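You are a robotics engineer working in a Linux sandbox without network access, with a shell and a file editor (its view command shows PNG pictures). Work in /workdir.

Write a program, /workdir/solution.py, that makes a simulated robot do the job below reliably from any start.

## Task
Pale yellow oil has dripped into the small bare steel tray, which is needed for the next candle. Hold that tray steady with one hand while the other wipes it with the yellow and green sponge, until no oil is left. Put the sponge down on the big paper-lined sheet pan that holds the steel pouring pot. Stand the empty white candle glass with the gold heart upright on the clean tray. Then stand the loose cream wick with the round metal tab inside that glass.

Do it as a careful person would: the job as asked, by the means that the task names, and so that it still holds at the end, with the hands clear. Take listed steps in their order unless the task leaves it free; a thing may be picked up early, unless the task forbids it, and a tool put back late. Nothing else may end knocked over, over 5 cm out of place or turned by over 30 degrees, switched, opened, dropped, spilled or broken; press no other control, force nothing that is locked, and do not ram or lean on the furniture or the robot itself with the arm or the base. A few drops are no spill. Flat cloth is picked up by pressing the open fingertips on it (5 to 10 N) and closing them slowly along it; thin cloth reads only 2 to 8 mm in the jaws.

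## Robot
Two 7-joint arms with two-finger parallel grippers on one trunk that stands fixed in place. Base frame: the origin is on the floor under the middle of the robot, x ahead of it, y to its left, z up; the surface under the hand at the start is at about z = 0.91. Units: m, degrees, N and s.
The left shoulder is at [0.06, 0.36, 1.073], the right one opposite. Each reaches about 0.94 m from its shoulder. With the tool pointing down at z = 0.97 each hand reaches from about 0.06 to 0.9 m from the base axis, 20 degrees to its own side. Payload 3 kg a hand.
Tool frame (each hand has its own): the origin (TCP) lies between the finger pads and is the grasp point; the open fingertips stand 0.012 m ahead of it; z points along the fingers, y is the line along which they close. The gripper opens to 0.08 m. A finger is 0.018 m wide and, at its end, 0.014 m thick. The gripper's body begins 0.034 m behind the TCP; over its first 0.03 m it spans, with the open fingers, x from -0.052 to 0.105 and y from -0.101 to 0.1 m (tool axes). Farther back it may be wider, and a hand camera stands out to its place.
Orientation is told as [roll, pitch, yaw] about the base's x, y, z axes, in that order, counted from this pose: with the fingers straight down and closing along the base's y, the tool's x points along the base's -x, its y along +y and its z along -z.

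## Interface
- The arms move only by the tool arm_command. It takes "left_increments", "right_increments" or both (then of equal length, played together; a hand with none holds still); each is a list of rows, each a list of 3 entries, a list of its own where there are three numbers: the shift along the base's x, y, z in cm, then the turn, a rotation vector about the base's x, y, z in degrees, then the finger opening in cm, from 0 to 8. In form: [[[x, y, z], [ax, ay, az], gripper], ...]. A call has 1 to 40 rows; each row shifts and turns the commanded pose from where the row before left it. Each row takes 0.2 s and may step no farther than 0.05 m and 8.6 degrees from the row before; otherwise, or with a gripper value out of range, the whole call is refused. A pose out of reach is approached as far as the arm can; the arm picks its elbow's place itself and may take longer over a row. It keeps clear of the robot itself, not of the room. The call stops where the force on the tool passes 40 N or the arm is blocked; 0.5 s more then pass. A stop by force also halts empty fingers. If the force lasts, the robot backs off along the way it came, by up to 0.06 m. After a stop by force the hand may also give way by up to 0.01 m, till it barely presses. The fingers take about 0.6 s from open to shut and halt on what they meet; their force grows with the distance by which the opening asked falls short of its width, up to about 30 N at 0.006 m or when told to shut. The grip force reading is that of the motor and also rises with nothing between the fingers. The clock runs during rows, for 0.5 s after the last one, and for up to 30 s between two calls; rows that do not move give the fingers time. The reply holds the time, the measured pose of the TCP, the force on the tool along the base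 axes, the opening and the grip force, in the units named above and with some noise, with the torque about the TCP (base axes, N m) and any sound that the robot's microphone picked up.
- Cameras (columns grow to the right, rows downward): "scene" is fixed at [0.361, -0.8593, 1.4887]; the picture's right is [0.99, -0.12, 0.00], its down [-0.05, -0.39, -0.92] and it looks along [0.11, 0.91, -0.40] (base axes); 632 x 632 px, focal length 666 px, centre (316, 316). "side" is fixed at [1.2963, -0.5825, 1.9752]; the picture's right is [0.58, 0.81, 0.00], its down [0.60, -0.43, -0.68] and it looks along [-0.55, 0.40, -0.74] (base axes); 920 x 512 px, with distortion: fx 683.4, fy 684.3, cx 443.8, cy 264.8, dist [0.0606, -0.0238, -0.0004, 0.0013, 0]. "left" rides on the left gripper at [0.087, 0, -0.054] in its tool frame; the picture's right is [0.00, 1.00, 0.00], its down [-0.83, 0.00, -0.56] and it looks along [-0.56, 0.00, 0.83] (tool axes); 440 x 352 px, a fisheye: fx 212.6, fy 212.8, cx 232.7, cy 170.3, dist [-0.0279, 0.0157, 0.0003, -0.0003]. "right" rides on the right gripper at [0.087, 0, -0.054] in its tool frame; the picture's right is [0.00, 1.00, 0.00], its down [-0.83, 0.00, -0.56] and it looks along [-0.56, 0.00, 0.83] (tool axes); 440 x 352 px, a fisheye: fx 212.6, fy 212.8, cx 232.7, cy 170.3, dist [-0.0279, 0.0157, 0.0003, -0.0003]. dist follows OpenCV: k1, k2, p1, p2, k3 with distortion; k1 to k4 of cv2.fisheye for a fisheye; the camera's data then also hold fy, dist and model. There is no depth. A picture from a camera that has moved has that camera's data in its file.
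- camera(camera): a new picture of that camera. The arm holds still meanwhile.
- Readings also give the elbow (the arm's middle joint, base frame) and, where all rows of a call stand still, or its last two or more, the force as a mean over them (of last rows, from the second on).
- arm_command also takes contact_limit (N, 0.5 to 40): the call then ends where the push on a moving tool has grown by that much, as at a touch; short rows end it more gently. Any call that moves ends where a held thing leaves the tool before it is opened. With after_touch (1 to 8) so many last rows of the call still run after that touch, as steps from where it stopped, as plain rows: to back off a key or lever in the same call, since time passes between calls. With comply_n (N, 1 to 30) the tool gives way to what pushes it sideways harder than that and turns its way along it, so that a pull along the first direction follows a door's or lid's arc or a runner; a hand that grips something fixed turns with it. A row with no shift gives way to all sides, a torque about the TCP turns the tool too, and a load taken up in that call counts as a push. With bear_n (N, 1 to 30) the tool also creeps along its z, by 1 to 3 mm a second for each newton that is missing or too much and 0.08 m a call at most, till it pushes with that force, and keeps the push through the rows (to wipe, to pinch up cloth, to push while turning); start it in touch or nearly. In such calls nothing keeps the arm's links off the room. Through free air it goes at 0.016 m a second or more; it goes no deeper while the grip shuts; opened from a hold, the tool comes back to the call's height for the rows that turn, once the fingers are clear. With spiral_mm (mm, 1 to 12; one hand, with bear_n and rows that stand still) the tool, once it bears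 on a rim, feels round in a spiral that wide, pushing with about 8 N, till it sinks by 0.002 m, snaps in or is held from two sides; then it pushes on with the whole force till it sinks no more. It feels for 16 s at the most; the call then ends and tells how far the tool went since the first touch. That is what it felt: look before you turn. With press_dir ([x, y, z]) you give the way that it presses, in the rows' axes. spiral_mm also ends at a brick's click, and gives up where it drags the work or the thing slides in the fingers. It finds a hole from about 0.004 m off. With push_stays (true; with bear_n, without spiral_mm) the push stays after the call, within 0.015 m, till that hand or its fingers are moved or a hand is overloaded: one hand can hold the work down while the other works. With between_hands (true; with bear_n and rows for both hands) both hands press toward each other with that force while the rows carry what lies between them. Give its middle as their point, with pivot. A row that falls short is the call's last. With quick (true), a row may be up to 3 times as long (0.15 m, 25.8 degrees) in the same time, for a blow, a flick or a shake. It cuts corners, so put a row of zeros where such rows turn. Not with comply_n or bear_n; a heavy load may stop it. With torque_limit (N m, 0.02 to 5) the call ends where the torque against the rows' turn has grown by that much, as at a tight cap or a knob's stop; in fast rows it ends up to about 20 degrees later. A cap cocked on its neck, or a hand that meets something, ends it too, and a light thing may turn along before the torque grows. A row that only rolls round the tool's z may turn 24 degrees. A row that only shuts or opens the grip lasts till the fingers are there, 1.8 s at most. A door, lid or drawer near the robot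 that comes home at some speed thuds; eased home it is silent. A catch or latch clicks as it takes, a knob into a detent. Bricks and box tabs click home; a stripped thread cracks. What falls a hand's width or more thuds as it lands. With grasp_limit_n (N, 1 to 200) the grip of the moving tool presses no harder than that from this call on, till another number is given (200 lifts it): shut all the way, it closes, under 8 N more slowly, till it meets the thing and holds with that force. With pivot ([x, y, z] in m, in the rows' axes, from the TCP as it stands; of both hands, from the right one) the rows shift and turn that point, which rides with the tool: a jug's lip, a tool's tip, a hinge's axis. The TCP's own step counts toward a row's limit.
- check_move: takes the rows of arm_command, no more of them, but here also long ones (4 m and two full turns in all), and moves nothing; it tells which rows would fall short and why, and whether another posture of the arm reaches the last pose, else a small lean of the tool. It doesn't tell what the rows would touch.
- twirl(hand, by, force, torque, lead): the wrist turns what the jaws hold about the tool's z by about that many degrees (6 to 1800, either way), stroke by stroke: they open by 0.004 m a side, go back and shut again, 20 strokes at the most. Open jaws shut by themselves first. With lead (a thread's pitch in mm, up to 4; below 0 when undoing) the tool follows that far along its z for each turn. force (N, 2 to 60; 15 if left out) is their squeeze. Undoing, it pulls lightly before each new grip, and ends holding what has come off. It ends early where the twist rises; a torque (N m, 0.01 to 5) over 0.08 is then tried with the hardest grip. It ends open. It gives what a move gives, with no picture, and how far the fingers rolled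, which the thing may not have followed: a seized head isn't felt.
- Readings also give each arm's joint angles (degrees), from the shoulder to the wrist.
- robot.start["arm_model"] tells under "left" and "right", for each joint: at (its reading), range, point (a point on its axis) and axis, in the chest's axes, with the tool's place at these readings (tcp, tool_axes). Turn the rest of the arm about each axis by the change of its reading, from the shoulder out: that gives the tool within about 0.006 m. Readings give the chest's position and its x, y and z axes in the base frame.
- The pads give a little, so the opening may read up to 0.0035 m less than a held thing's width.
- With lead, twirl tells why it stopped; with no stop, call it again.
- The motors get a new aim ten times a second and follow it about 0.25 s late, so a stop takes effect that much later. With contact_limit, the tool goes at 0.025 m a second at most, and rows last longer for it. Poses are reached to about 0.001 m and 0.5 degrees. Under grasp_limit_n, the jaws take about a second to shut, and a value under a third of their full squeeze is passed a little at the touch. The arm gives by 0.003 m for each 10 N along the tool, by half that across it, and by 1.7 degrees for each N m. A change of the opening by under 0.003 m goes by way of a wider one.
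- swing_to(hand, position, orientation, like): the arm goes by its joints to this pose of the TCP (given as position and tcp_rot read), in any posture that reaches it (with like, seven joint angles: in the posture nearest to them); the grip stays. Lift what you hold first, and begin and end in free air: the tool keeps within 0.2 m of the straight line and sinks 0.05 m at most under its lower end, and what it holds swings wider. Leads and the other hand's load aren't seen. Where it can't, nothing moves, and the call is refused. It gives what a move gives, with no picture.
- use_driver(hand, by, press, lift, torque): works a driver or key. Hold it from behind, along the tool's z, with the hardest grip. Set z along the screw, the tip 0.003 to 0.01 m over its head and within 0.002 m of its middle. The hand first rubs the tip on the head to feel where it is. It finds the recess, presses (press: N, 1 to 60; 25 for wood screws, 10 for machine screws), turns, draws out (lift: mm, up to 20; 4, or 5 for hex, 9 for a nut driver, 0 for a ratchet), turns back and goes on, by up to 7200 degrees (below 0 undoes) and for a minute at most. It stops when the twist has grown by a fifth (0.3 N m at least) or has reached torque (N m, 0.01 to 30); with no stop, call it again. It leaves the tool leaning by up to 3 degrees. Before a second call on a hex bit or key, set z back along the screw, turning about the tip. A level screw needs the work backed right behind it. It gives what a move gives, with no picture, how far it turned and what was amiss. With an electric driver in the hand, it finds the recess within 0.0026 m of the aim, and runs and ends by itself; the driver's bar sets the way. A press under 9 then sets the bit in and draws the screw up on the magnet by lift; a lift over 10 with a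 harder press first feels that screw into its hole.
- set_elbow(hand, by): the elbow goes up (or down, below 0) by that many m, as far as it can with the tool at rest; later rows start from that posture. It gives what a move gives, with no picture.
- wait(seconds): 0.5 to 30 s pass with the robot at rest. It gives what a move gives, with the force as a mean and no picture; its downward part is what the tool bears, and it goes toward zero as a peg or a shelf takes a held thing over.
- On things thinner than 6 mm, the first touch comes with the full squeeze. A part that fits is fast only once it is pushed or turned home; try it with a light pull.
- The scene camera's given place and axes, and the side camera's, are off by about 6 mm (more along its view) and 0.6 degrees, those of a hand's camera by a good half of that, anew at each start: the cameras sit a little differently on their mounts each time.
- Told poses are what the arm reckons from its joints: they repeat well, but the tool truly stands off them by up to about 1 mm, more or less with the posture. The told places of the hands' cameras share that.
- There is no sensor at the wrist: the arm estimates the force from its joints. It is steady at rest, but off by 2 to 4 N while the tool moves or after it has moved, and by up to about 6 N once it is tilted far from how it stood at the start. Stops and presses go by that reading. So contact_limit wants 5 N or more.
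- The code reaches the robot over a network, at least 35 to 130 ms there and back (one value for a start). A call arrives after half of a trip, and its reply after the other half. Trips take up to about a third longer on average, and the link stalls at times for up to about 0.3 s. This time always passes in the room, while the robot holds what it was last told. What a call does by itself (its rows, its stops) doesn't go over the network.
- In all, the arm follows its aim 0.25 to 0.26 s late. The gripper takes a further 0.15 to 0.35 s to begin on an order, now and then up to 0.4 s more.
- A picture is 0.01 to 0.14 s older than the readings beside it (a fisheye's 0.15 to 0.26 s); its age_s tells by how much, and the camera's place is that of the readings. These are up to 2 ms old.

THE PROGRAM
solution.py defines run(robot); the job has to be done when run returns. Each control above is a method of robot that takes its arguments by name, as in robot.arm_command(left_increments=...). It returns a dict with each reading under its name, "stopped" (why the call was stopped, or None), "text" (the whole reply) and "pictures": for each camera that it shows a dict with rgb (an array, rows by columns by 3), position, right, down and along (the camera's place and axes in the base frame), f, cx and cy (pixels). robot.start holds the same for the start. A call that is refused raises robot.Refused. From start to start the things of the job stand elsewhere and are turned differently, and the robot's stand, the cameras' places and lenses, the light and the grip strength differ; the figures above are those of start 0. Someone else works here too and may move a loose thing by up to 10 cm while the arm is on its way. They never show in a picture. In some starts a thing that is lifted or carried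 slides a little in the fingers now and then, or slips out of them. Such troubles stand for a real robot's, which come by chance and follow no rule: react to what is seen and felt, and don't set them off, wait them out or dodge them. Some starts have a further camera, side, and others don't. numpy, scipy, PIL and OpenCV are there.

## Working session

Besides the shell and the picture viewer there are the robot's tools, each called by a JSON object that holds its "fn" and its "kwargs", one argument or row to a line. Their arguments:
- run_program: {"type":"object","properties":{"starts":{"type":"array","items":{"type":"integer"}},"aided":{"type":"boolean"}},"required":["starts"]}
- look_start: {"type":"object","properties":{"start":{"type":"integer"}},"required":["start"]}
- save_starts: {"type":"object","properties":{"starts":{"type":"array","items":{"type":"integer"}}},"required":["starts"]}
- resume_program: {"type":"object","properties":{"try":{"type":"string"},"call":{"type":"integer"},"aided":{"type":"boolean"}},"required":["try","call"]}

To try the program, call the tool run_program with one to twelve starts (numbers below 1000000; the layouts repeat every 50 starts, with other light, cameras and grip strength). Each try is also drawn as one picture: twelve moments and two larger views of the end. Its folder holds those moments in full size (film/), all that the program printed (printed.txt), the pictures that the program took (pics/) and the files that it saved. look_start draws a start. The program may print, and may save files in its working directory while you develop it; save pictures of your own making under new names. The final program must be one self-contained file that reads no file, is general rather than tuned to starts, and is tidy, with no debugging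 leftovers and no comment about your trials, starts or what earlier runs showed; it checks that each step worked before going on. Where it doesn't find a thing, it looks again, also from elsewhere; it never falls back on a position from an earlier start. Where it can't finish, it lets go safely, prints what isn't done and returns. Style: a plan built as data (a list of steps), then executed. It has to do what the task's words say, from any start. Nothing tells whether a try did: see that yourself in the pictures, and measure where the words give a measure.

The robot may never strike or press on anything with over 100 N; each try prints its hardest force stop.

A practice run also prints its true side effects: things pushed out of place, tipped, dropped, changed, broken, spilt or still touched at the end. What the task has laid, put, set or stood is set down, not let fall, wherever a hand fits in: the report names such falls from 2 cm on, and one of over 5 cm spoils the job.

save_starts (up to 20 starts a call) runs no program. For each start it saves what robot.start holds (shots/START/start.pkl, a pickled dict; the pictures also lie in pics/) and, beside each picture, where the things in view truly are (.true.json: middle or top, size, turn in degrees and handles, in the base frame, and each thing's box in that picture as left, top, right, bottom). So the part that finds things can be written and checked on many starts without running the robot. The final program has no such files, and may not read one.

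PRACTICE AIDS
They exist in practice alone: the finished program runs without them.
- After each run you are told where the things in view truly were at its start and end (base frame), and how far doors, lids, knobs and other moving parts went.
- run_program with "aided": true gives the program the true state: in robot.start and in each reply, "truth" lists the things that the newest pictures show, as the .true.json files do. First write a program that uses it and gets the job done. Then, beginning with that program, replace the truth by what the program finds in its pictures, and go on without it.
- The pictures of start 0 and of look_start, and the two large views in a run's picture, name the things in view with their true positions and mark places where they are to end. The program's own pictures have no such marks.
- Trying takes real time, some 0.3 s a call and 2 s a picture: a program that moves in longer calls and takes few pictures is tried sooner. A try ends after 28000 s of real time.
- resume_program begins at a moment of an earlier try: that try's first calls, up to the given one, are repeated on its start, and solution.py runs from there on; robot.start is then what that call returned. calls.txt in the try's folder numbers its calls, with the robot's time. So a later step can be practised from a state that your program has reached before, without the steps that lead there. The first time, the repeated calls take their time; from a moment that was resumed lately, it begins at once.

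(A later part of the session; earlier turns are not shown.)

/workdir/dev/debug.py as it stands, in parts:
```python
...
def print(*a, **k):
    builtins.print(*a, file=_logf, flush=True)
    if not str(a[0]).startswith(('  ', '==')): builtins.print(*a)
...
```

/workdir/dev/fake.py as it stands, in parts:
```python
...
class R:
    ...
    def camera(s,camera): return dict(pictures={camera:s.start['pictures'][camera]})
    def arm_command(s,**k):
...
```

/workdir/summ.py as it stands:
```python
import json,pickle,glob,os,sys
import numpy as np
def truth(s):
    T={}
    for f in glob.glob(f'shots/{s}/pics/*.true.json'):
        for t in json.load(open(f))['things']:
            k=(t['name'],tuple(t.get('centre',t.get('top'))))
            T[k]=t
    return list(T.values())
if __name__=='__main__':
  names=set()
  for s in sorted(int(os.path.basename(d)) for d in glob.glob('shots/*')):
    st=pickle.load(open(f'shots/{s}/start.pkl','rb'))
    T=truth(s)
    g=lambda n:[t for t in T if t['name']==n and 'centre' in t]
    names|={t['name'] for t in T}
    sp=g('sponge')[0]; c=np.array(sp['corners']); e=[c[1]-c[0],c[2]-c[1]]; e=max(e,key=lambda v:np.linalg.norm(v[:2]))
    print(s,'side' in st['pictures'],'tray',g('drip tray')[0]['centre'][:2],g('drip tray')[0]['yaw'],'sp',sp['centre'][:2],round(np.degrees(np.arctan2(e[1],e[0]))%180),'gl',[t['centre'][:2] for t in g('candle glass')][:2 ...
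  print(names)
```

View /tmp/oil81_a.png

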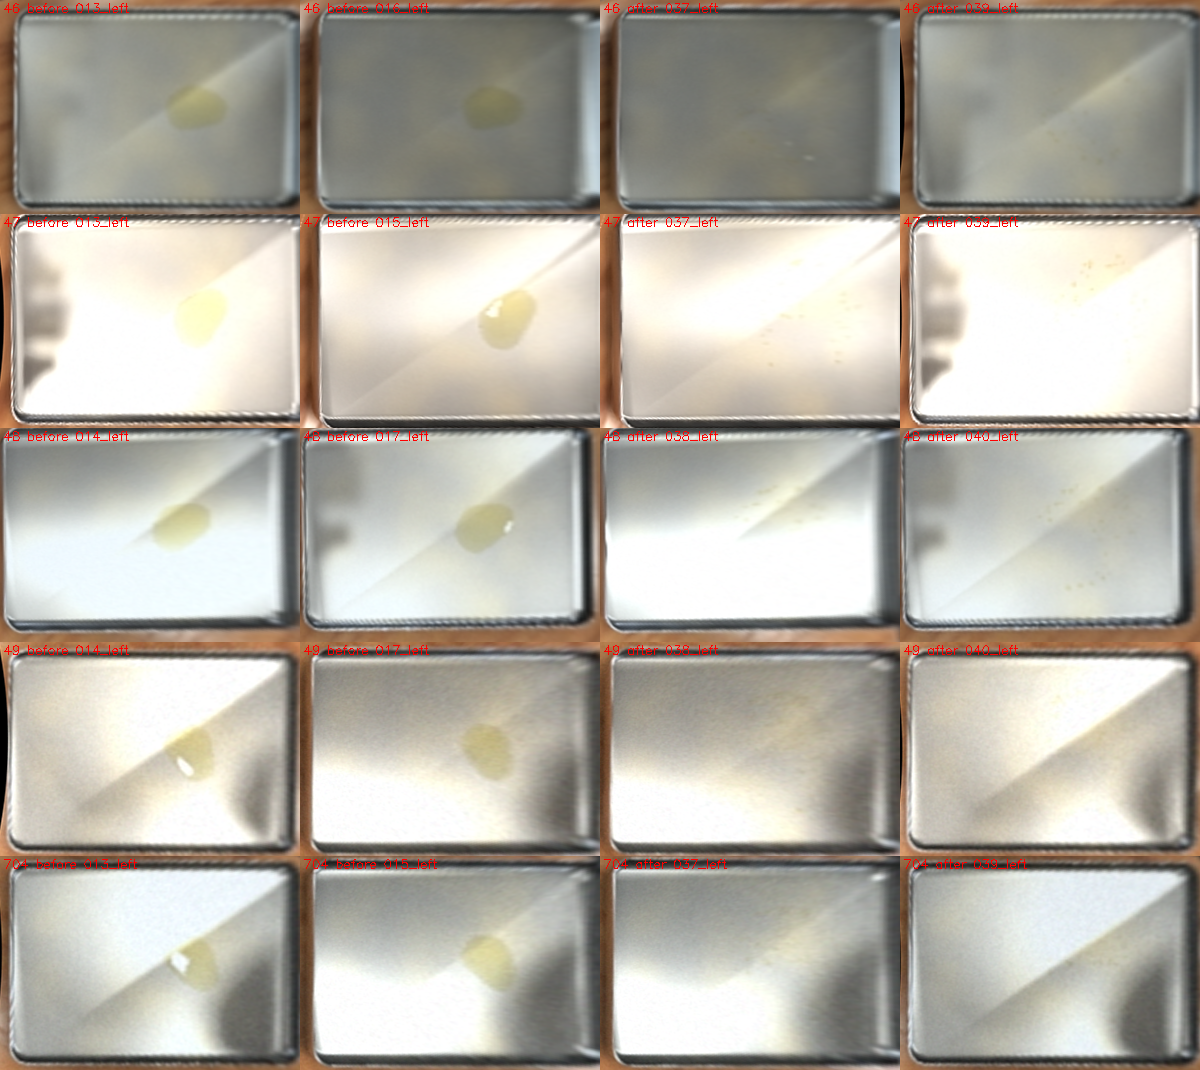

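View /tmp/oil81_b.png

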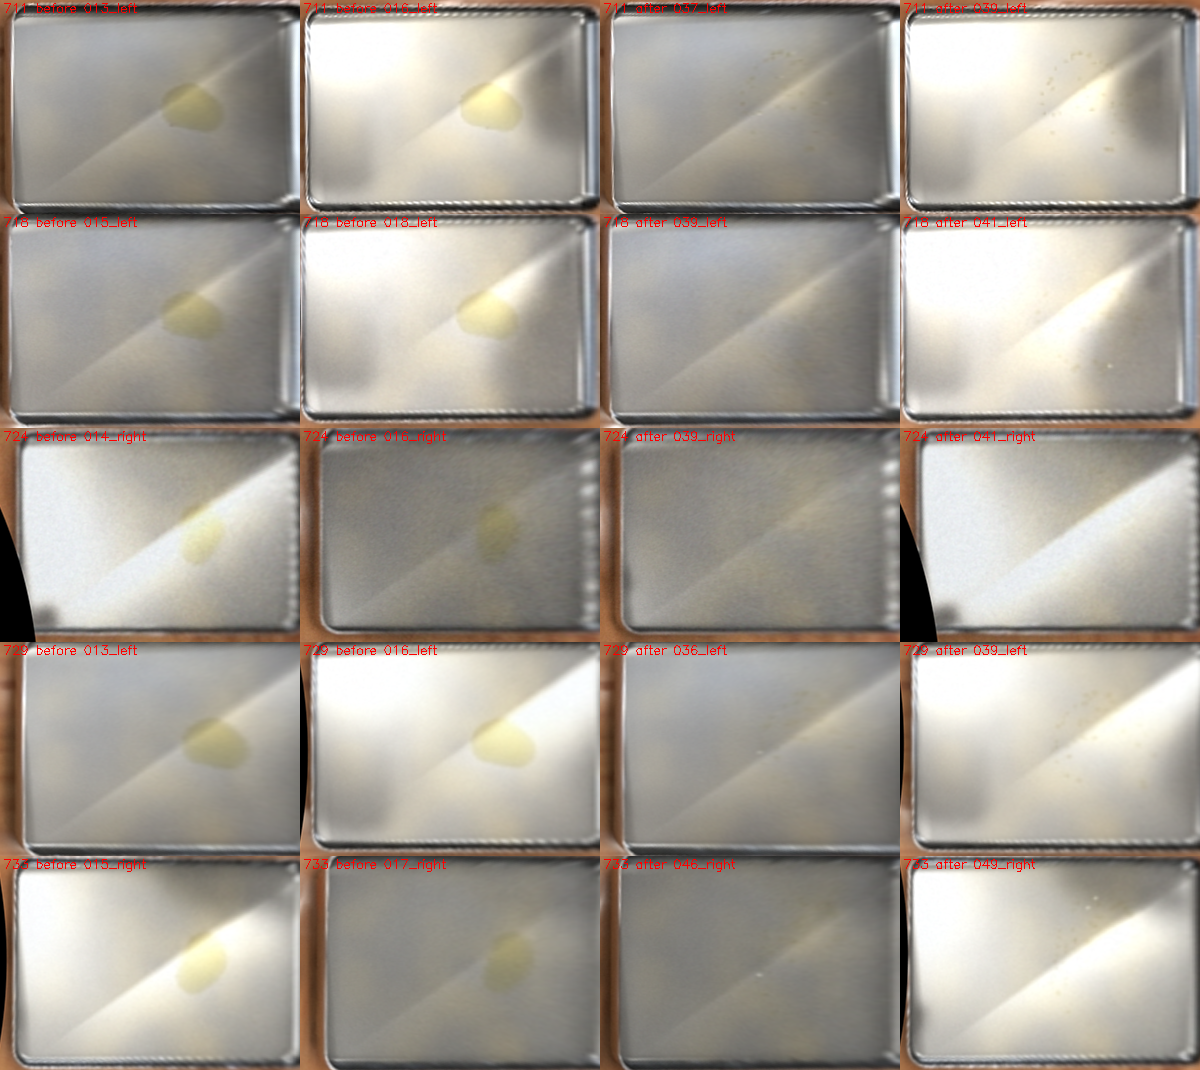

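```bash
cd /workdir; cat dev/r704.py; cat runs/081_start704/printed.txt; sed -n '60,130p' runs/081_start704/calls.txt | cut -c1-220; ls runs/081_start704 runs/081_start704/pics | head -80
```

```text
from lib import *
def hand_of(v):
    # tool axes from camera axes
    C=np.array([[0,1,0],[-0.8271,0,-0.5621],[-0.5621,0,0.8271]])
    axes=v.axes.T@C
    u,_,vt=np.linalg.svd(axes); axes=u@vt
    return Frame(v.position-axes@np.array([0.087,0,-0.054]),axes)
def held0(sign):
    w=Frame(np.zeros(3),np.eye(3)); along=-wick_direction(w,WICK_TIP_GRIP); n=sign*w.axes[:,1]
    return relative(w,Frame(wick_point(w,WICK_TIP_GRIP),np.c_[n,np.cross(along,n),along]))
def fitv(v,w): return float(wick_fit(v,Frame(w.position[None],w.axes[None]))[0])
if __name__=='__main__':
    run='081_start704'
    names='097_left 099_left 101_left 103_left 106_right 109_left 111_left'.split()
    V=[run_view(run,n) for n in names]
    H=[hand_of(v) for v in V]; H[4]=H[3]
    held=min((held0(s) for s in (1,-1)),key=lambda h:lean_of(carried(h,H[0])))
    ims=[]
    for n,v,h,turn in zip(names,V,H,[[3,2,3]]*4+[[4,.3,12]]+[[.5,1,1]]*2):
        w0=carried(held,h); w=refit_wick([v],w0,WICK_TIP_GRIP,turn)
        if w is None and turn==[3,2,3]: w=refit_wick([v],w0,WICK_TIP_GRIP,[15,12,10]); print('wide')
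        print(n,np.round(h.position,3),'before',np.round(w0.axes[:,2],2),None if w is None else (np.round(w.axes[:,2],2),np.round(w.position,3)),np.round(refit_wick.fit,2))
        ims.append(draw_wick(v,w,draw_wick(v,w0,col=(255,0,0)),col=(0,0,255)))
        if w is not None: held=relative(w,h)
        if n=='103_left': at=held
    w=refit_wick(V[3:5],carried(at,H[3]),WICK_TIP_GRIP,[15,3,12]); print('joint',np.round(w.axes[:,2],2),np.round(w.position,3),np.round(refit_wick.fit,2),[fitv(v,w) for v in V[3:5]])
    ims.append(draw_wick(V[4],w,col=(0,0,255)))
    cv2.imwrite('/tmp/m.png',np.vstack([np.hstack(ims[:4]),np.hstack(ims[4:])]))
stand the wick in the glass: the wick isn't seen standing in the glass
stand the wick in the glass: the wick can't be seen
stand the wick in the glass: the wick can't be seen
stand the wick in the glass: the wick can't be seen
stand the wick in the glass: the wick can't be seen
stand the wick in the glass: the wick can't be seen
Not done: stand the wick in the glass
60 92.2 s arm_command
61 92.3 s camera
62 93.7 s arm_command
63 96.6 s arm_command
64 97.3 s arm_command
65 99.7 s arm_command
66 100.8 s arm_command
67 104.4 s arm_command
68 105.7 s arm_command
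69 105.8 s camera
70 107.2 s arm_command
71 107.2 s camera
72 109.6 s arm_command
73 113.2 s arm_command
74 114.3 s arm_command
75 116.0 s arm_command
76 119.5 s arm_command
77 121.3 s arm_command
78 121.3 s camera
79 123.1 s arm_command
80 123.2 s camera
81 124.4 s arm_command
82 124.5 s camera
83 125.7 s arm_command
84 125.8 s camera
85 127.8 s arm_command
86 127.8 s camera
87 129.5 s arm_command
88 132.4 s arm_command
89 132.5 s camera
90 134.5 s arm_command
91 134.5 s camera
92 135.7 s arm_command
93 137.2 s arm_command
94 138.3 s arm_command
95 141.1 s arm_command
96 142.2 s arm_command
97 144.2 s arm_command
98 145.4 s arm_command
99 147.2 s arm_command
100 148.5 s arm_command
101 149.7 s arm_command
102 151.0 s arm_command
103 152.2 s arm_command
104 153.5 s arm_command
105 154.7 s arm_command
106 155.7 s arm_command
107 156.9 s arm_command
108 158.2 s arm_command
109 159.1 s arm_command
110 160.3 s arm_command
111 161.6 s arm_command
112 162.8 s arm_command
113 164.1 s arm_command
114 165.3 s arm_command
115 166.7 s arm_command
116 169.6 s arm_command
117 169.7 s camera
118 171.1 s arm_command
119 171.1 s camera
120 174.9 s arm_command
121 175.0 s camera
122 176.4 s arm_command
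123 176.4 s camera
124 183.0 s arm_command
125 183.0 s camera
126 184.7 s arm_command
127 184.7 s camera
128 187.0 s arm_command
129 187.1 s camera
130 190.2 s arm_command
runs/081_start704:
calls.txt
film
film.png
pics
printed.txt
solution.py

runs/081_start704/pics:
000_left.json
000_left.png
000_right.json
000_right.png
000_scene.json
000_scene.png
000_side.json
000_side.png
002_left.json
002_left.png
003_right.json
003_right.png
006_right.json
006_right.png
013_left.json
013_left.png
015_left.json
015_left.png
037_left.json
037_left.png
039_left.json
039_left.png
042_right.json
042_right.png
050_right.json
050_right.png
053_right.json
053_right.png
058_right.json
058_right.png
060_right.json
060_right.png
065_left.json
065_left.png
071_right.json
071_right.png
074_left.json
074_left.png
076_right.json
076_right.png
086_left.json
086_left.png
088_left.json
088_left.png
097_left.json
097_left.png
099_left.json
099_left.png
101_left.json
101_left.png
103_left.json
103_left.png
106_right.json
106_right.png
109_left.json
109_left.png
111_left.json
111_left.png
142_left.json
142_left.png
144_left.json
144_left.png
146_left.json
146_left.png
148_left.json
148_left.png
151_right.json
151_right.png
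153_right.json
153_right.png
155_right.json
```

```bash
cd /workdir; sed -n 215,358p src/b_view.py; cat build.sh; cat dev/mkresume.py; ls dev
```

```text
    near_side = GLASS_RADIUS * heading(bearing(view.position - at_height(centre, 0)) + np.arange(-20, 21, 5))
    white = view.read(view.grey, at_height(centre, z) + near_side - depths[:, None, None] * UP).mean(1)
    return depths[np.cumsum(white).argmax()]


def is_cream(middle, *sides):
    """Whether a line is warm in colour, or at least warmer than a cool ground."""
    return middle[..., 1] > np.minimum(np.max(sides, 0)[..., 1] + 0.035, 0.05)


def strand_evidence(middle, *sides):
    """0 to 1 for a thin cream line on an even ground: paler than a coloured one, or warmer than a grey one."""
    low, high = np.min(sides, 0), np.max(sides, 0)
    rise = middle - high - 0.25 * (high - low)
    contrast = np.maximum(rise[..., 0] * (low[..., 1] > 0.35), rise[..., 1] * (high[..., 1] < 0.4))
    even = np.clip((0.6 - (high - low)[..., 0]) / 0.3, 0, 1)
    return np.tanh(np.maximum(contrast, 0) / 0.15) * even * low[..., 2] * is_cream(middle, *sides)


def wick_fit(view, wicks):
    """How well each of a stack of wick frames fits the picture, from 0 to 1."""
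    def shown(local):
        points = wicks.position[:, None] + np.einsum('nij,mj->nmi', wicks.axes, local)
        return view.project(points), np.linalg.norm(points - view.position, axis=-1, keepdims=True)

    def read(layer, pixels):
        return cv2.remap(layer, pixels.astype(np.float32), None, cv2.INTER_LINEAR)

    def bordered(pixels, normals):
        return (read(view.edges, pixels) * doubled(normals[..., 0], normals[..., 1])).sum(-1)

    line, distance = shown(wick_shape(np.r_[np.linspace(0.01, WICK_LENGTH - 0.003, 26), WICK_LENGTH + 0.005]))
    across, radius = unit(np.gradient(line, axis=1))[..., ::-1] * [1, -1], 0.0012 * view.focal[0] / distance
    samples = [read(view.strand, line + k * (radius + 2) * across) for k in (0, -1, 1, -1.8, 1.8)]
    borders = np.minimum(*(bordered(line + k * (radius + 0.7) * across, across) for k in (-1, 1)))
    strand = 0.6 * strand_evidence(*samples) + 0.4 * np.maximum(borders, 0) * is_cream(*samples)
    edge, _ = shown(TAB_RADIUS * heading(np.arange(0, 360, 30)))
    outward = unit(edge - edge.mean(1, keepdims=True))
    step = np.abs(read(view.logs, edge - 1.2 * outward) - read(view.logs, edge + 2.0 * outward)).max(-1)
    tab = (np.tanh(step / 0.25) * read(view.clear, edge)).mean(1)
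    return 0.75 * strand[:, :-1].mean(1) + 0.25 * tab - 0.06 * strand[:, -1]       # the last point is past the tip


def rim_balls(flat, half, z, radius):
    points = placed(flat, outline(half, z, radius))
    return np.c_[points, np.full(len(points), radius)]


def lying_wick_guesses(view, area, count=6):
    """The (x, y, yaw) and bow of the places where thin pale lines follow the wick's curve best."""
    step, pad = 0.0025, 32
    cells = raised(grid(area, step / 2), FLOOR_Z + 0.005)
    raster = view.read(view.strand, cells)
    raster[..., 2] *= np.linalg.norm((cells - view.position)[..., :2], axis=-1) < 0.3      # farther off it is too thin
    lines = []
    for direction in np.arange(8) * 22.5:
        shift = np.rint(3 * heading(direction + 90)[:2]).astype(int)
        evidence = strand_evidence(raster, *(np.roll(raster, k * shift, (0, 1)) for k in (-1, 1, -2, 2)))
        lines.append(np.pad(cv2.dilate(np.float32(evidence), np.ones((3, 3)))[::2, ::2], pad))
    rows, columns = np.array(lines[0].shape) - 2 * pad
    shape, guesses = wick_shape(np.linspace(0.01, WICK_LENGTH - 0.003, 16)), []
    for bow in (-1, 1):
        for yaw in range(0, 360, 4):
            points = placed([0, 0, yaw], np.c_[shape[:, 2] - WICK_LENGTH / 2, bow * shape[:, 0], shape[:, 1]])
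            total = np.zeros((rows, columns), np.float32)
            for (i, j), along in zip(np.rint(points[:, :2] / step).astype(int) + pad, np.gradient(points, axis=0)):
                total += lines[round(bearing(along) / 22.5) % 8][i:i + rows, j:j + columns]
            _, best, _, (column, row) = cv2.minMaxLoc(total)
            guesses.append((best, np.array([area[0] + row * step, area[2] + column * step, yaw]), bow))
    chosen = []
    for _, flat, bow in sorted(guesses, key=lambda guess: -guess[0]):
        if all(length(flat[:2] - other[:2]) > 0.02 or abs(wrap(flat[2] - other[2])) > 20 for other, _ in chosen):
            chosen.append((flat, bow))
    return chosen[:count]


def only(frames):
    return Frame(frames.position[0], frames.axes[0])


def find_lying_wick(views, area, rims):
    """The frame of the wick where it lies on its side, or None. rims are balls over shiny edges that aren't it."""
    found = []
    for view in views:
        view.ignore_lines_in(rims)
        for flat, bow in lying_wick_guesses(view, area):
            flat, fit = maximise(lambda flats: wick_fit(view, lying_wicks(flats, bow)), flat, [0.007, 0.007, 3], 7, 250)
            found.append((fit, only(lying_wicks(flat[None], bow))))
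    fit, wick = max(found, key=lambda entry: entry[0])
    find_lying_wick.fit = sorted([round(f[0], 2) for f in found])[::-1]
    return wick if fit > 0.58 else None


def find_wick_in_glass(views, glass):
    """The frame of the wick where it stands or leans in the glass, or None."""
    room, found = GLASS_RADIUS - TAB_RADIUS - 0.002, []
    guesses = np.random.default_rng(0).uniform([-room, -room, 0, 0, -0.005], [room, room, 360, 360, 0.005], (30000, 5))
    for wicks in (standing_wicks, leaning_wicks):
        def score(places):
            frames, heights = wicks(glass, places[:, :4]), places[:, 4]     # the height allows for the camera's mount
            frames = Frame(frames.position + heights[:, None] * UP, frames.axes)
            fit = np.mean([wick_fit(view, frames) for view in views], 0)
            return fit - 50 * np.maximum(np.hypot(places[:, 0], places[:, 1]) - room, 0) - 400 * heights ** 2

        for guess in guesses[np.argsort(-score(guesses))[:6]]:
            place, fit = maximise(score, guess, [0.003, 0.003, 8, 25, 0.003], 8, 300)
            found.append((fit, only(wicks(glass, place[None, :4]))))
    fit, wick = max(found, key=lambda entry: entry[0])
    find_wick_in_glass.fit = [max(f[0] for f in found[:6]), max(f[0] for f in found[6:])]
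    return wick if fit > 0.35 else None


def refit_wick(views, wick, along, turn):
    """The frame of a wick that is pinched at along, as the pictures show it, or None if they don't.

    It may have turned about its own axes by about turn. A shift is put down to the camera's mount, unless the wick
    has clearly slid through the jaws.
    """
    pivot, spread = wick_shape(along), np.r_[0.004, 0.004, 0.004, turn]

    def frames(changes):
        turns = turned(changes[:, 3:])
        return Frame(wick.position + (pivot + changes[:, :3] - turns @ pivot) @ wick.axes.T, wick.axes @ turns)

    def score(changes):
        fit = np.mean([wick_fit(view, frames(changes)) for view in views], 0)
        return fit - 0.008 * ((changes / spread) ** 2).sum(1)

    change, fit = maximise(score, np.zeros(6), spread, rounds=9, count=1000)
    refit_wick.fit = np.r_[fit, 1000 * change[:3], change[3:]]
    change[:3] *= [0, 0, abs(change[2]) > 0.009]
    chance = 0.285 + 0.005 * turn[0]        # a wide search fits more by chance
    return only(frames(change[None])) if fit > chance else None


def free_paper(views, pan, step):
    """A raster over the pan, and for each cell how far it is from anything that isn't bare paper."""
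    cells = grid(around(pan, length(PAN_HALF)), step)
    offsets = cells - pan[:2]
    inside = ((np.abs(offsets @ heading(pan[2])[:2]) < PAPER_HALF[0])
              & (np.abs(offsets @ heading(pan[2] + 90)[:2]) < PAPER_HALF[1]))
    _, labels = cv2.connectedComponents(np.uint8(~inside | (seen(views, 'paper', raised(cells, FLOOR_Z)) < 0.1)))
    bare = (labels == 0) | (np.bincount(labels.ravel())[labels] < 3)        # specks are the picture's grain
    return cells, cv2.distanceTransform(np.uint8(bare), cv2.DIST_L2, 5) * step
#!/bin/bash
cd /workdir
if [ "$1" = final ]; then cat src/[a-e]_*.py | grep -vE '^\s+(re)?fi(nd|t)_[a-z_]+\.(fit|stain) = ' > solution.py; else cat src/[a-e]_*.py dev/debug.py $1 > solution.py; fi
python -c "import solution" && wc -l solution.py
"""mkresume.py RUN LOOK BODYFILE : builds solution.py that starts from the state at that look; prints the call number."""
from lib import *
import subprocess
run,k,body=sys.argv[1],int(sys.argv[2]),sys.argv[3]
l=looks(run)[k]
def lit(x):
    if x is None: return 'None'
    if isinstance(x,tuple): return 'Frame(%s, %s)'%(lit(x[0]),lit(x[1]))
    return 'np.array(%r)'%np.asarray(x).tolist()
src='''
def resumed(robot):
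    robot.start['pictures'] = {h: robot.camera(camera=h)['pictures'][h] for h in HANDS}
    job = Job(robot)
    job.arms.white = {%s}
    job.arms.load, job.arms.opening = %r, %r
%s
    return job
'''%(', '.join('%r: %s'%(h,lit(w)) for h,w in l['white'].items()),l['load'],l['opening'],'\n'.join('    job.%s = %s'%(n,lit(x)) for n,x in l['job'].items()))
open('/tmp/extra.py','w').write(src+open(body).read()+'\n_run0 = lambda robot: body(resumed(robot))\n')
subprocess.run(['/workdir/build.sh','/tmp/extra.py'])
t=l['readings']['time_s']
print([c for c in open(f'/workdir/runs/{run}/calls.txt').read().split('\n') if f' {t:.1f} s' in c], l['step'])
base.py
brief.py
col.py
debug.py
e1.py
e2.py
e3.py
e4.py
e5.py
e6.py
e7.py
e8.py
fake.py
final_a.py
final_b.py
final_candidate_075.py
final_candidate_081.py
io_.py
kin.py
lib.py
mkresume.py
mont.py
oilcheck.py
pics.py
r704.py
r704b.py
specks.py
sub.py
t1.py
t10.py
t11.py
t12.py
t13.py
t14.py
t15.py
t2.py
t3.py
t30.py
t31.py
t32.py
t33.py
t34.py
t35.py
t36.py
t37.py
t4.py
t5.py
t6.py
t7.py
t8.py
t9.py
w10.py
w11.py
w12.py
w13.py
w14.py
w15.py
w2.py
w3.py
w4.py
w5.py
w6.py
w7.py
w8.py
w9.py
wplan.py
x_aside.py
x_fault.py
x_glass.py
x_ho.py
x_ho2.py
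x_lean.py
x_pad.py
x_set.py
x_slide.py
x_specks.py
x_tol.py
```

```bash
cd /workdir; python3 - <<'E'
import cv2,numpy as np
ims=[]
for n in '076_right 086_left 088_left 097_left 099_left 103_left 106_right 109_left 111_left'.split():
    a=cv2.imread(f'runs/081_start704/pics/{n}.png'); cv2.putText(a,n,(5,20),0,.6,(0,0,255),2); ims.append(a)
cv2.imwrite('/tmp/m.png',np.vstack([np.hstack(ims[i:i+3]) for i in (0,3,6)]))
E
cat dev/debug.py; cat dev/lib.py; cat dev/x_aside.py
```

```text
# ---- development logging
import pickle, traceback, builtins
_logf = open('log.txt', 'w')
def print(*a, **k):
    builtins.print(*a, file=_logf, flush=True)
    if not str(a[0]).startswith(('  ', '==')): builtins.print(*a)
LOG = dict(step='', looks=[], job=None, n=0)
def _r(v, k=3): return np.round(np.asarray(v, float), k).tolist()
def _truth(T):
    out = []
    for t in T or []:
        if 'centre' in t and t['name'] in ('sponge', 'drip tray', 'tabbed wick', 'candle glass'):
            out.append('%s%s y%s t%s' % (t['name'].split()[-1][:2], t['centre'], t.get('yaw', t.get('top_z')), t.get('tilt', '')))
    return ' '.join(out)
_play0 = Arms._play
def _play(self, tracks, rest, **o):
    try:
        return _play0(self, tracks, rest, **o)
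    finally:
        L = self.readings
        for h, tr in tracks.items():
            if len(tr) > 1 or len(tracks) == 1:
                print('   %6.1f %s n%d' % (L['time_s'], h[0], len(tr) - 1), L[h + '_position'], _r(self.pose(h).angles, 0), 'e%.1f' % (1000 * length(self.pose(h).position - tr[-1].position)),
                      'F', L[h + '_wrist_force'], 'w', L[h + '_grip_width'], L[h + '_finger_force'], 'q', [int(q) for q in L[h + '_joint angles']], list(o)[:1] or '', (L['stopped'] or '').replace('the force on the tool changed by as much as was asked','touch').replace("; the commanded pose now lies on the row's line",''),
                      [l for l in L['text'].split('\n') if 'sound' in l] or '')
Arms._play = _play
_view0 = Arms.view
def _view(self, hand, picture):
    v = _view0(self, hand, picture); v.n = len(LOG['looks'])
    p = {k: x for k, x in picture.items() if k != 'rgb'}; p['png'] = cv2.imencode('.png', picture['rgb'])[1]
    j = LOG['job']
    LOG['looks'].append(dict(hand=hand, pic=p, step=LOG['step'], load=dict(self.load), white=self.white, opening=dict(self.opening),
        readings={k: x for k, x in self.readings.items() if k not in ('pictures', 'arm_model')},
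        job={k: (tuple(x) if isinstance(x, Frame) else x) for k, x in vars(j).items() if k in ('pan', 'tray', 'sponge', 'glass', 'wick', 'held_wick')}))
    return v
Arms.view = _view
def _show(x):
    if isinstance(x, Frame) and LOG['step'][:4] in ('hand', 'hang', 'stan'): return 'z%s' % _r(x.axes[:, 2], 3)
    if isinstance(x, Frame): return 'tab%s z%s x%s mid%s' % (_r(x.position, 4), _r(x.axes[:, 2], 2), _r(x.axes[:, 0], 2), _r(x.position + x.axes @ [0.004, 0, 0.0755], 4))
    if isinstance(x, tuple): return ' '.join(str(_show(y)) for y in x)
    if isinstance(x, np.ndarray): return _r(x, 4) if x.ndim == 1 else '%d pts %s' % (len(x), _r(x.mean(0)) if len(x) else '')
    return x if x is None else round(x, 3)
def _logged(name, fitter):
    f = globals()[name]
    def g(views, *a, **k):
        out = f(views, *a, **k); globals()[name].__dict__.update(f.__dict__)
        fit = getattr(globals().get(fitter), 'fit', '')
        print('  >', name, [v.n for v in views], _show(out), 'fit', _r(fit, 2) if not isinstance(fit, str) else '', (' T' + str([(t['centre'], t['tilt']) for t in LOG['looks'][-1]['readings'].get('truth') or [] if t['name'] == 'tabbed wick'])) if name == 'refit_wick' else '')
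        return out
    globals()[name] = g
for _n, _f in (('find_sponge', 'find_pattern'), ('find_tray', 'find_pattern'), ('find_pan', 'find_pattern'), ('find_oil', ''), ('find_glass', 'find_glass'), ('find_lying_wick', 'find_lying_wick'), ('refit_wick', 'refit_wick'), ('find_wick_in_glass', 'find_wick_in_glass')):
    _logged(_n, _f)
def _step(f):
    def g(job):
        LOG['step'] = f.__name__; print('== %s t=%.1f' % (f.__name__, job.arms.readings['time_s']), _truth(job.arms.readings.get('truth'))); return f(job)
    return g
PLAN = [s._replace(steps=[_step(f) for f in s.steps]) for s in PLAN]
ENDING = ENDING._replace(steps=[_step(f) for f in ENDING.steps])
_init0 = Job.__init__
def _init(self, robot): _init0(self, robot); LOG['job'] = self
Job.__init__ = _init
_run0 = run
def run(robot):
    try: _run0(robot)
    except Exception: print(traceback.format_exc())
    finally:
        print('END t', LOG['job'].arms.readings['time_s']); pickle.dump(LOG['looks'], open('looks.pkl', 'wb'))
_hang1 = glass_hang
def glass_hang(*a):
    d = _hang1(*a); print('  > glass_hang', round(d, 3)); return d
_open0 = Arms.set_opening
def _open(self, hand, opening, rest=1, **o):
    t = self.readings['time_s']; _open0(self, hand, opening, rest, **o); L = self.readings
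    if opening < 0.001: print('   %6.1f %s shut in %.1f s' % (L['time_s'], hand[0], L['time_s'] - t), L[hand + '_position'], 'w', L[hand + '_grip_width'], L[hand + '_finger_force'])
Arms.set_opening = _open
import sys,glob,time,json,os; sys.path[:0]=['/workdir','/workdir/dev']
from summ import truth; from io_ import load; from mont import mont
for f in sorted(glob.glob('/workdir/src/[a-d]_*.py')): exec(compile(open(f).read(),f,'exec'))
def thing(T,name): return [t for t in T if t['name']==name and 'centre' in t]
def spyaw(sp):
    k=np.array(sp['corners']); return bearing(max([k[1]-k[0],k[2]-k[1]],key=lambda v:length(v[:2])))
import pickle
def start_views(s):
    S=pickle.load(open(f'/workdir/shots/{s}/start.pkl','rb')); V={}
    P={h:Pose(S[h+'_position'],*S[h+'_tcp_rot'][::-1]) for h in HANDS}
    for h in HANDS:
        f=finger_balls(0.08); f[:,:3]=P[h].position+f[:,:3]@P[h].axes.T
        V[h]=View(S['pictures'][h],white_of(S['pictures'][h]),np.vstack([f,arm_balls(OTHER[h],P[OTHER[h]],0.08)])); V[h].rgb=S['pictures'][h]['rgb']
    return V
def show(layer): return ((np.clip(layer,-1,1)+1)*127).astype(np.uint8)
def run_view(run,name,start=None):
    p=load(f'/workdir/runs/{run}/pics/{name}'); h=name.split('_')[1]
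    w=white_of(load(f"/workdir/runs/{start or run}/pics/000_{h}"))
    v=View(p,w); v.rgb=p['rgb']; return v
def draw_wick(v,w,im=None,col=(255,0,0)):
    im=v.rgb[...,::-1].copy() if im is None else im
    if w is None: return im
    for q in v.project(np.vstack([w.position+wick_shape(np.linspace(0,WICK_LENGTH,12))@w.axes.T,w.position+TAB_RADIUS*heading(np.arange(0,360,45))@w.axes.T])): cv2.circle(im,tuple(np.rint(q).astype(int)),1,col,-1)
    return im
def looks(run):
    L=pickle.load(open(f'/workdir/runs/{run}/looks.pkl','rb'))
    for l in L:
        l['pic']['rgb']=cv2.imdecode(l['pic']['png'],1)
    if L and L[0]['step']=='survey':
        W={l['hand']:white_of(l['pic']) for l in L[:2]}
        for l in L: l['old_white']=l['white']; l['white']=W
    return L
class FakeRobot:
    pass
def arms_of(l):
    a=Arms.__new__(Arms); a.readings=l['readings']; a.white=l['white']; a.load=l['load']; a.opening=l['opening']; return a
def lview(l):
    v=arms_of(l).view(l['hand'],l['pic']); v.rgb=l['pic']['rgb']; return v
def ltruth(l,name):
    return thing(l['pic'].get('truth') or l['readings'].get('truth') or [],name)
def body(job):
    lay_wick_aside(job)
    print('T', _truth(job.arms.robot.camera(camera='scene').get('truth')))
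    job.arms.rise()
    print(carry_out(job, PLAN[-1]))
    carry_out(job, ENDING)
```

View /tmp/m.png

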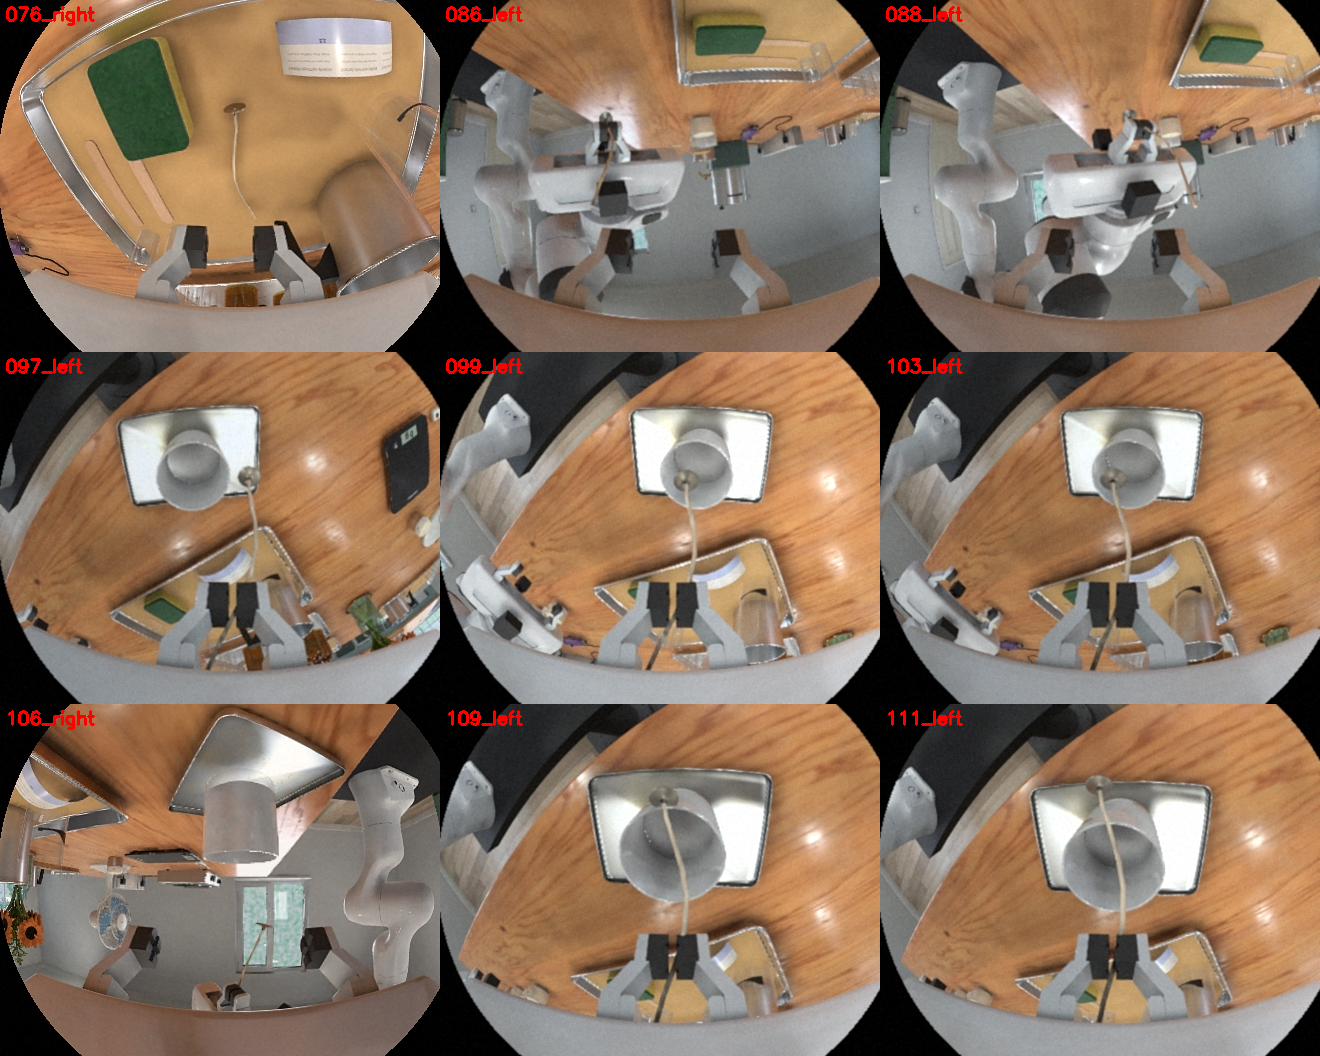

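```bash
cd /workdir; cat > solution.py <<'E'
def show(tag, r):
    print(tag, r['time_s'], 'L', r['left_position'], r['left_tcp_rot'], 'w', r['left_grip_width'], r['left_finger_force'], 'F', r['left_wrist_force'], 'R w', r['right_grip_width'], r['right_finger_force'], r['right_wrist_force'], r.get('stopped'),
          [(t['centre'], t.get('tilt')) for t in r.get('truth') or [] if t['name'] == 'tabbed wick'])
def still(w, n): return [[[0, 0, 0], [0, 0, 0], w]] * n
def run(robot):
    show('start', robot.start)
    show('cam', robot.camera(camera='left'))
    show('shut', robot.arm_command(left_increments=still(0, 2), grasp_limit_n=7))
    show('cam', robot.camera(camera='left'))
    show('wait', robot.wait(seconds=1))
    show('open r', robot.arm_command(right_increments=still(3, 1)))
    show('cam', robot.camera(camera='left'))
    show('wait', robot.wait(seconds=1))
    show('cam', robot.camera(camera='left'))
E
grep -h "l shut in" runs/07[5-9]*/log.txt runs/06*/log.txt runs/07[0-4]*/log.txt 2>/dev/null | awk '{print $5,$(NF-1),$NF}' | sort | uniq -c | sort -k3 | tail -50
```

```text
      1 1.5 0.0006 39.3
      1 1.6 0.0008 36.1
      1 1.4 0.0009 29.2
      1 3.6 0.0009 38.5
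      1 3.4 0.0011 20.5
      1 1.4 0.0011 30.9
      1 1.4 0.0011 34.4
      1 4.3 0.0011 7.0
      1 4.6 0.0011 8.6
      1 1.5 0.0012 34.0
      1 1.4 0.0013 26.6
      1 4.0 0.0013 6.2
      1 4.3 0.0013 6.6
      1 3.4 0.0013 6.7
      1 3.4 0.0013 6.9
      1 4.3 0.0013 7.1
      1 4.1 0.0013 7.5
      1 1.4 0.0014 28.6
      1 1.6 0.0014 32.6
      1 4.0 0.0014 5.6
      1 1.3 0.0016 21.3
      1 3.6 0.0016 6.0
      1 4.1 0.0018 8.7
      1 4.5 0.0019 9.9
```

{"fn": "resume_program", "kwargs": {
  "try": "081_start704",
  "call": 72,
  "aided": true
}}

```text
start 704: the program crashed; ended at 110 s after 1 calls; force stops 0; side effects: wick a1 is still touched; picture: runs/082_start704/film.png
truly, at the start (base frame, m): sponge middle [0.465, -0.134, 0.926]; drip tray middle [0.415, 0.118, 0.915], turned -122.0 degrees; front sheet pan top [0.735, -0.074, 0.912], turned -91.0 degrees; candle glass middle [0.716, -0.009, 0.956], turned -91.0 degrees; drip tray top [0.418, 0.116, 0.912], turned -122.0 degrees; tabbed wick middle [0.749, -0.077, 0.918], turned -91.0 degrees; kitchen scale tare button middle [0.594, 0.465, 0.929], slid to -0.0 (shut 0.0, open 0.002); candle glass middle [0.718, 0.093, 0.956], turned -91.0 degrees; kitchen scale middle [0.68, 0.52, 0.919], turned -90.0 degrees
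truly, at the end (base frame, m): sponge middle [0.644, -0.145, 0.929]; drip tray middle [0.415, 0.118, 0.915], turned -122.0 degrees; front sheet pan top [0.735, -0.074, 0.912], turned -91.0 degrees; candle glass middle [0.418, 0.12, 0.957], turned -82.0 degrees; drip tray top [0.418, 0.116, 0.912], turned -122.0 degrees; tabbed wick middle [0.487, -0.079, 1.084], turned -3.0 degrees; curled label strip middle [0.632, 0.031, 0.927], turned -91.0 degrees; sheet pan middle [0.735, -0.074, 0.923], turned -91.0 degrees; stirring stick middle [0.738, -0.185, 0.914], turned 2.0 degrees; parchment liner middle [0.744, -0.074, 0.914], its own corners [[0.59, 0.136, 0.913], [0.586, -0.282, 0.913], [0.889, -0.263, 0.932], [0.893, 0.111, 0.93]], 100% lying open; candle glass middle [0.718, 0.093, 0.956], turned -91.0 degrees; stirring stick middle [0.741, -0.244, 0.914], turned -3.0 degrees; pouring pot middle [0.819, 0.03, 0.972], turned 89.0 degrees; beaker middle [0.834, -0.186, 0.947], turned 95.0 degrees; beaker middle [0.839, -0.243, 0.947], turned 95.0 degrees; label drawer middle [0.487, 0.28, 0.829], slid to 0.0 (shut 0.0, open 0.3)
truly, parts that move: kitchen scale tare button slides from 0 (shut) to 2 (open) mm: -0 at the start, -0 to -0 on the way, -0 at the end; label drawer slides from 0 (shut) to 300 (open) mm: 0 at the start, 0 to 0 on the way, 0 at the end; thermometer key slides from 0 (shut) to 2 (open) mm: -0 at the start, -0 to -0 on the way, -0 at the end
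start 109.6 L [0.4993, -0.0333, 1.1193] [18.2, -52.5, -110.2] w 0.04 0.0 F [-0.8, 2.1, -1.6] R w 0.0016 7.6 [-0.5, -2.4, 0.7] None [([0.487, -0.079, 1.084], 51)]
Traceback (most recent call last):
  File "solution.py", line 7, in run
    show('cam', robot.camera(camera='left'))
    ~~~~^^^^^^^^^^^^^^^^^^^^^^^^^^^^^^^^^^^^
  File "solution.py", line 2, in show
    print(tag, r['time_s'], 'L', r['left_position'], r['left_tcp_rot'], 'w', r['left_grip_width'], r['left_finger_force'], 'F', r['left_wrist_force'], 'R w', r['right_grip_width'], r['right_finger_force'], r['right_wrist_force'], r.get('stopped'),
               ~^^^^^^^^^^
KeyError: 'time_s'
```

```bash
cd /workdir; cat > solution.py <<'E'
def show(tag, r):
    T = [(t['centre'], t.get('tilt'), t.get('yaw')) for t in r.get('truth') or [] if t['name'] == 'tabbed wick']
    if 'time_s' not in r: return print(tag, T)
    print(tag, r['time_s'], 'L', r['left_position'], r['left_tcp_rot'], 'w', r['left_grip_width'], r['left_finger_force'], 'F', r['left_wrist_force'], 'R w', r['right_grip_width'], r['right_finger_force'], r['right_wrist_force'], r.get('stopped'), T)
def still(w, n): return [[[0, 0, 0], [0, 0, 0], w]] * n
def run(robot):
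    show('start', robot.start)
    show('cam', robot.camera(camera='left'))
    show('shut', robot.arm_command(left_increments=still(0, 2), grasp_limit_n=7))
    show('cam', robot.camera(camera='left'))
    show('wait', robot.wait(seconds=1))
    show('open r', robot.arm_command(right_increments=still(3, 1)))
    show('cam', robot.camera(camera='left'))
    show('wait', robot.wait(seconds=1))
    show('cam', robot.camera(camera='left'))
E
```

```text
(no output)
```

{"fn": "resume_program", "kwargs": {
  "try": "081_start704",
  "call": 72,
  "aided": true
}}

```text
start 704: the program ran to its end; ended at 118 s after 8 calls; force stops 0; side effects: wick a1 is still touched; picture: runs/083_start704/film.png
truly, at the start (base frame, m): sponge middle [0.465, -0.134, 0.926]; drip tray middle [0.415, 0.118, 0.915], turned -122.0 degrees; front sheet pan top [0.735, -0.074, 0.912], turned -91.0 degrees; candle glass middle [0.716, -0.009, 0.956], turned -91.0 degrees; drip tray top [0.418, 0.116, 0.912], turned -122.0 degrees; tabbed wick middle [0.749, -0.077, 0.918], turned -91.0 degrees; kitchen scale tare button middle [0.594, 0.465, 0.929], slid to -0.0 (shut 0.0, open 0.002); candle glass middle [0.718, 0.093, 0.956], turned -91.0 degrees; kitchen scale middle [0.68, 0.52, 0.919], turned -90.0 degrees
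truly, at the end (base frame, m): sponge middle [0.644, -0.145, 0.929]; drip tray middle [0.415, 0.118, 0.915], turned -122.0 degrees; front sheet pan top [0.735, -0.074, 0.912], turned -91.0 degrees; candle glass middle [0.418, 0.12, 0.957], turned -82.0 degrees; drip tray top [0.418, 0.116, 0.912], turned -122.0 degrees; tabbed wick middle [0.495, -0.077, 1.085], turned -1.0 degrees; curled label strip middle [0.632, 0.031, 0.927], turned -91.0 degrees; sheet pan middle [0.735, -0.074, 0.923], turned -91.0 degrees; stirring stick middle [0.738, -0.185, 0.914], turned 2.0 degrees; parchment liner middle [0.744, -0.074, 0.914], its own corners [[0.59, 0.136, 0.913], [0.586, -0.282, 0.913], [0.889, -0.263, 0.932], [0.893, 0.111, 0.93]], 100% lying open; candle glass middle [0.718, 0.093, 0.956], turned -91.0 degrees; stirring stick middle [0.741, -0.244, 0.914], turned -3.0 degrees; pouring pot middle [0.819, 0.03, 0.972], turned 89.0 degrees; beaker middle [0.834, -0.186, 0.947], turned 95.0 degrees; beaker middle [0.839, -0.243, 0.947], turned 95.0 degrees; label drawer middle [0.487, 0.28, 0.829], slid to 0.0 (shut 0.0, open 0.3)
truly, parts that move: kitchen scale tare button slides from 0 (shut) to 2 (open) mm: -0 at the start, -0 to -0 on the way, -0 at the end; label drawer slides from 0 (shut) to 300 (open) mm: 0 at the start, 0 to 0 on the way, 0 at the end
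start 109.6 L [0.4993, -0.0333, 1.1193] [18.2, -52.5, -110.2] w 0.04 0.0 F [-0.8, 2.1, -1.6] R w 0.0016 7.6 [-0.5, -2.4, 0.7] None [([0.487, -0.079, 1.084], 51, -3.0)]
cam [([0.487, -0.079, 1.084], 51, -3.0)]
shut 113.2 L [0.4992, -0.0335, 1.1193] [18.3, -52.5, -110.2] w 0.0014 7.7 F [-1.8, 1.0, 1.1] R w 0.0011 4.6 [-0.5, -1.8, 0.5] None [([0.489, -0.078, 1.084], 51, -7.0)]
cam [([0.489, -0.078, 1.084], 51, -8.0)]
wait 114.8 L [0.4991, -0.0335, 1.1193] [18.2, -52.5, -110.2] w 0.0014 7.9 F [-2.9, 2.2, -0.5] R w 0.0011 5.6 [-0.2, -1.7, 0.3] None [([0.489, -0.078, 1.084], 51, -8.0)]
open r 116.0 L [0.4995, -0.0332, 1.1197] [18.3, -52.5, -110.2] w 0.0016 9.9 F [-1.2, 3.0, -0.8] R w 0.0302 0.1 [0.3, -1.4, 0.4] None [([0.488, -0.078, 1.084], 51, -7.0)]
cam [([0.489, -0.078, 1.084], 51, -7.0)]
wait 117.6 L [0.499, -0.0324, 1.1192] [17.9, -52.6, -110.2] w 0.0024 9.6 F [-1.7, 2.0, -0.4] R w 0.0302 0.1 [2.1, 0.0, 0.1] None [([0.495, -0.077, 1.085], 52, -1.0)]
cam [([0.495, -0.077, 1.085], 52, -1.0)]
```

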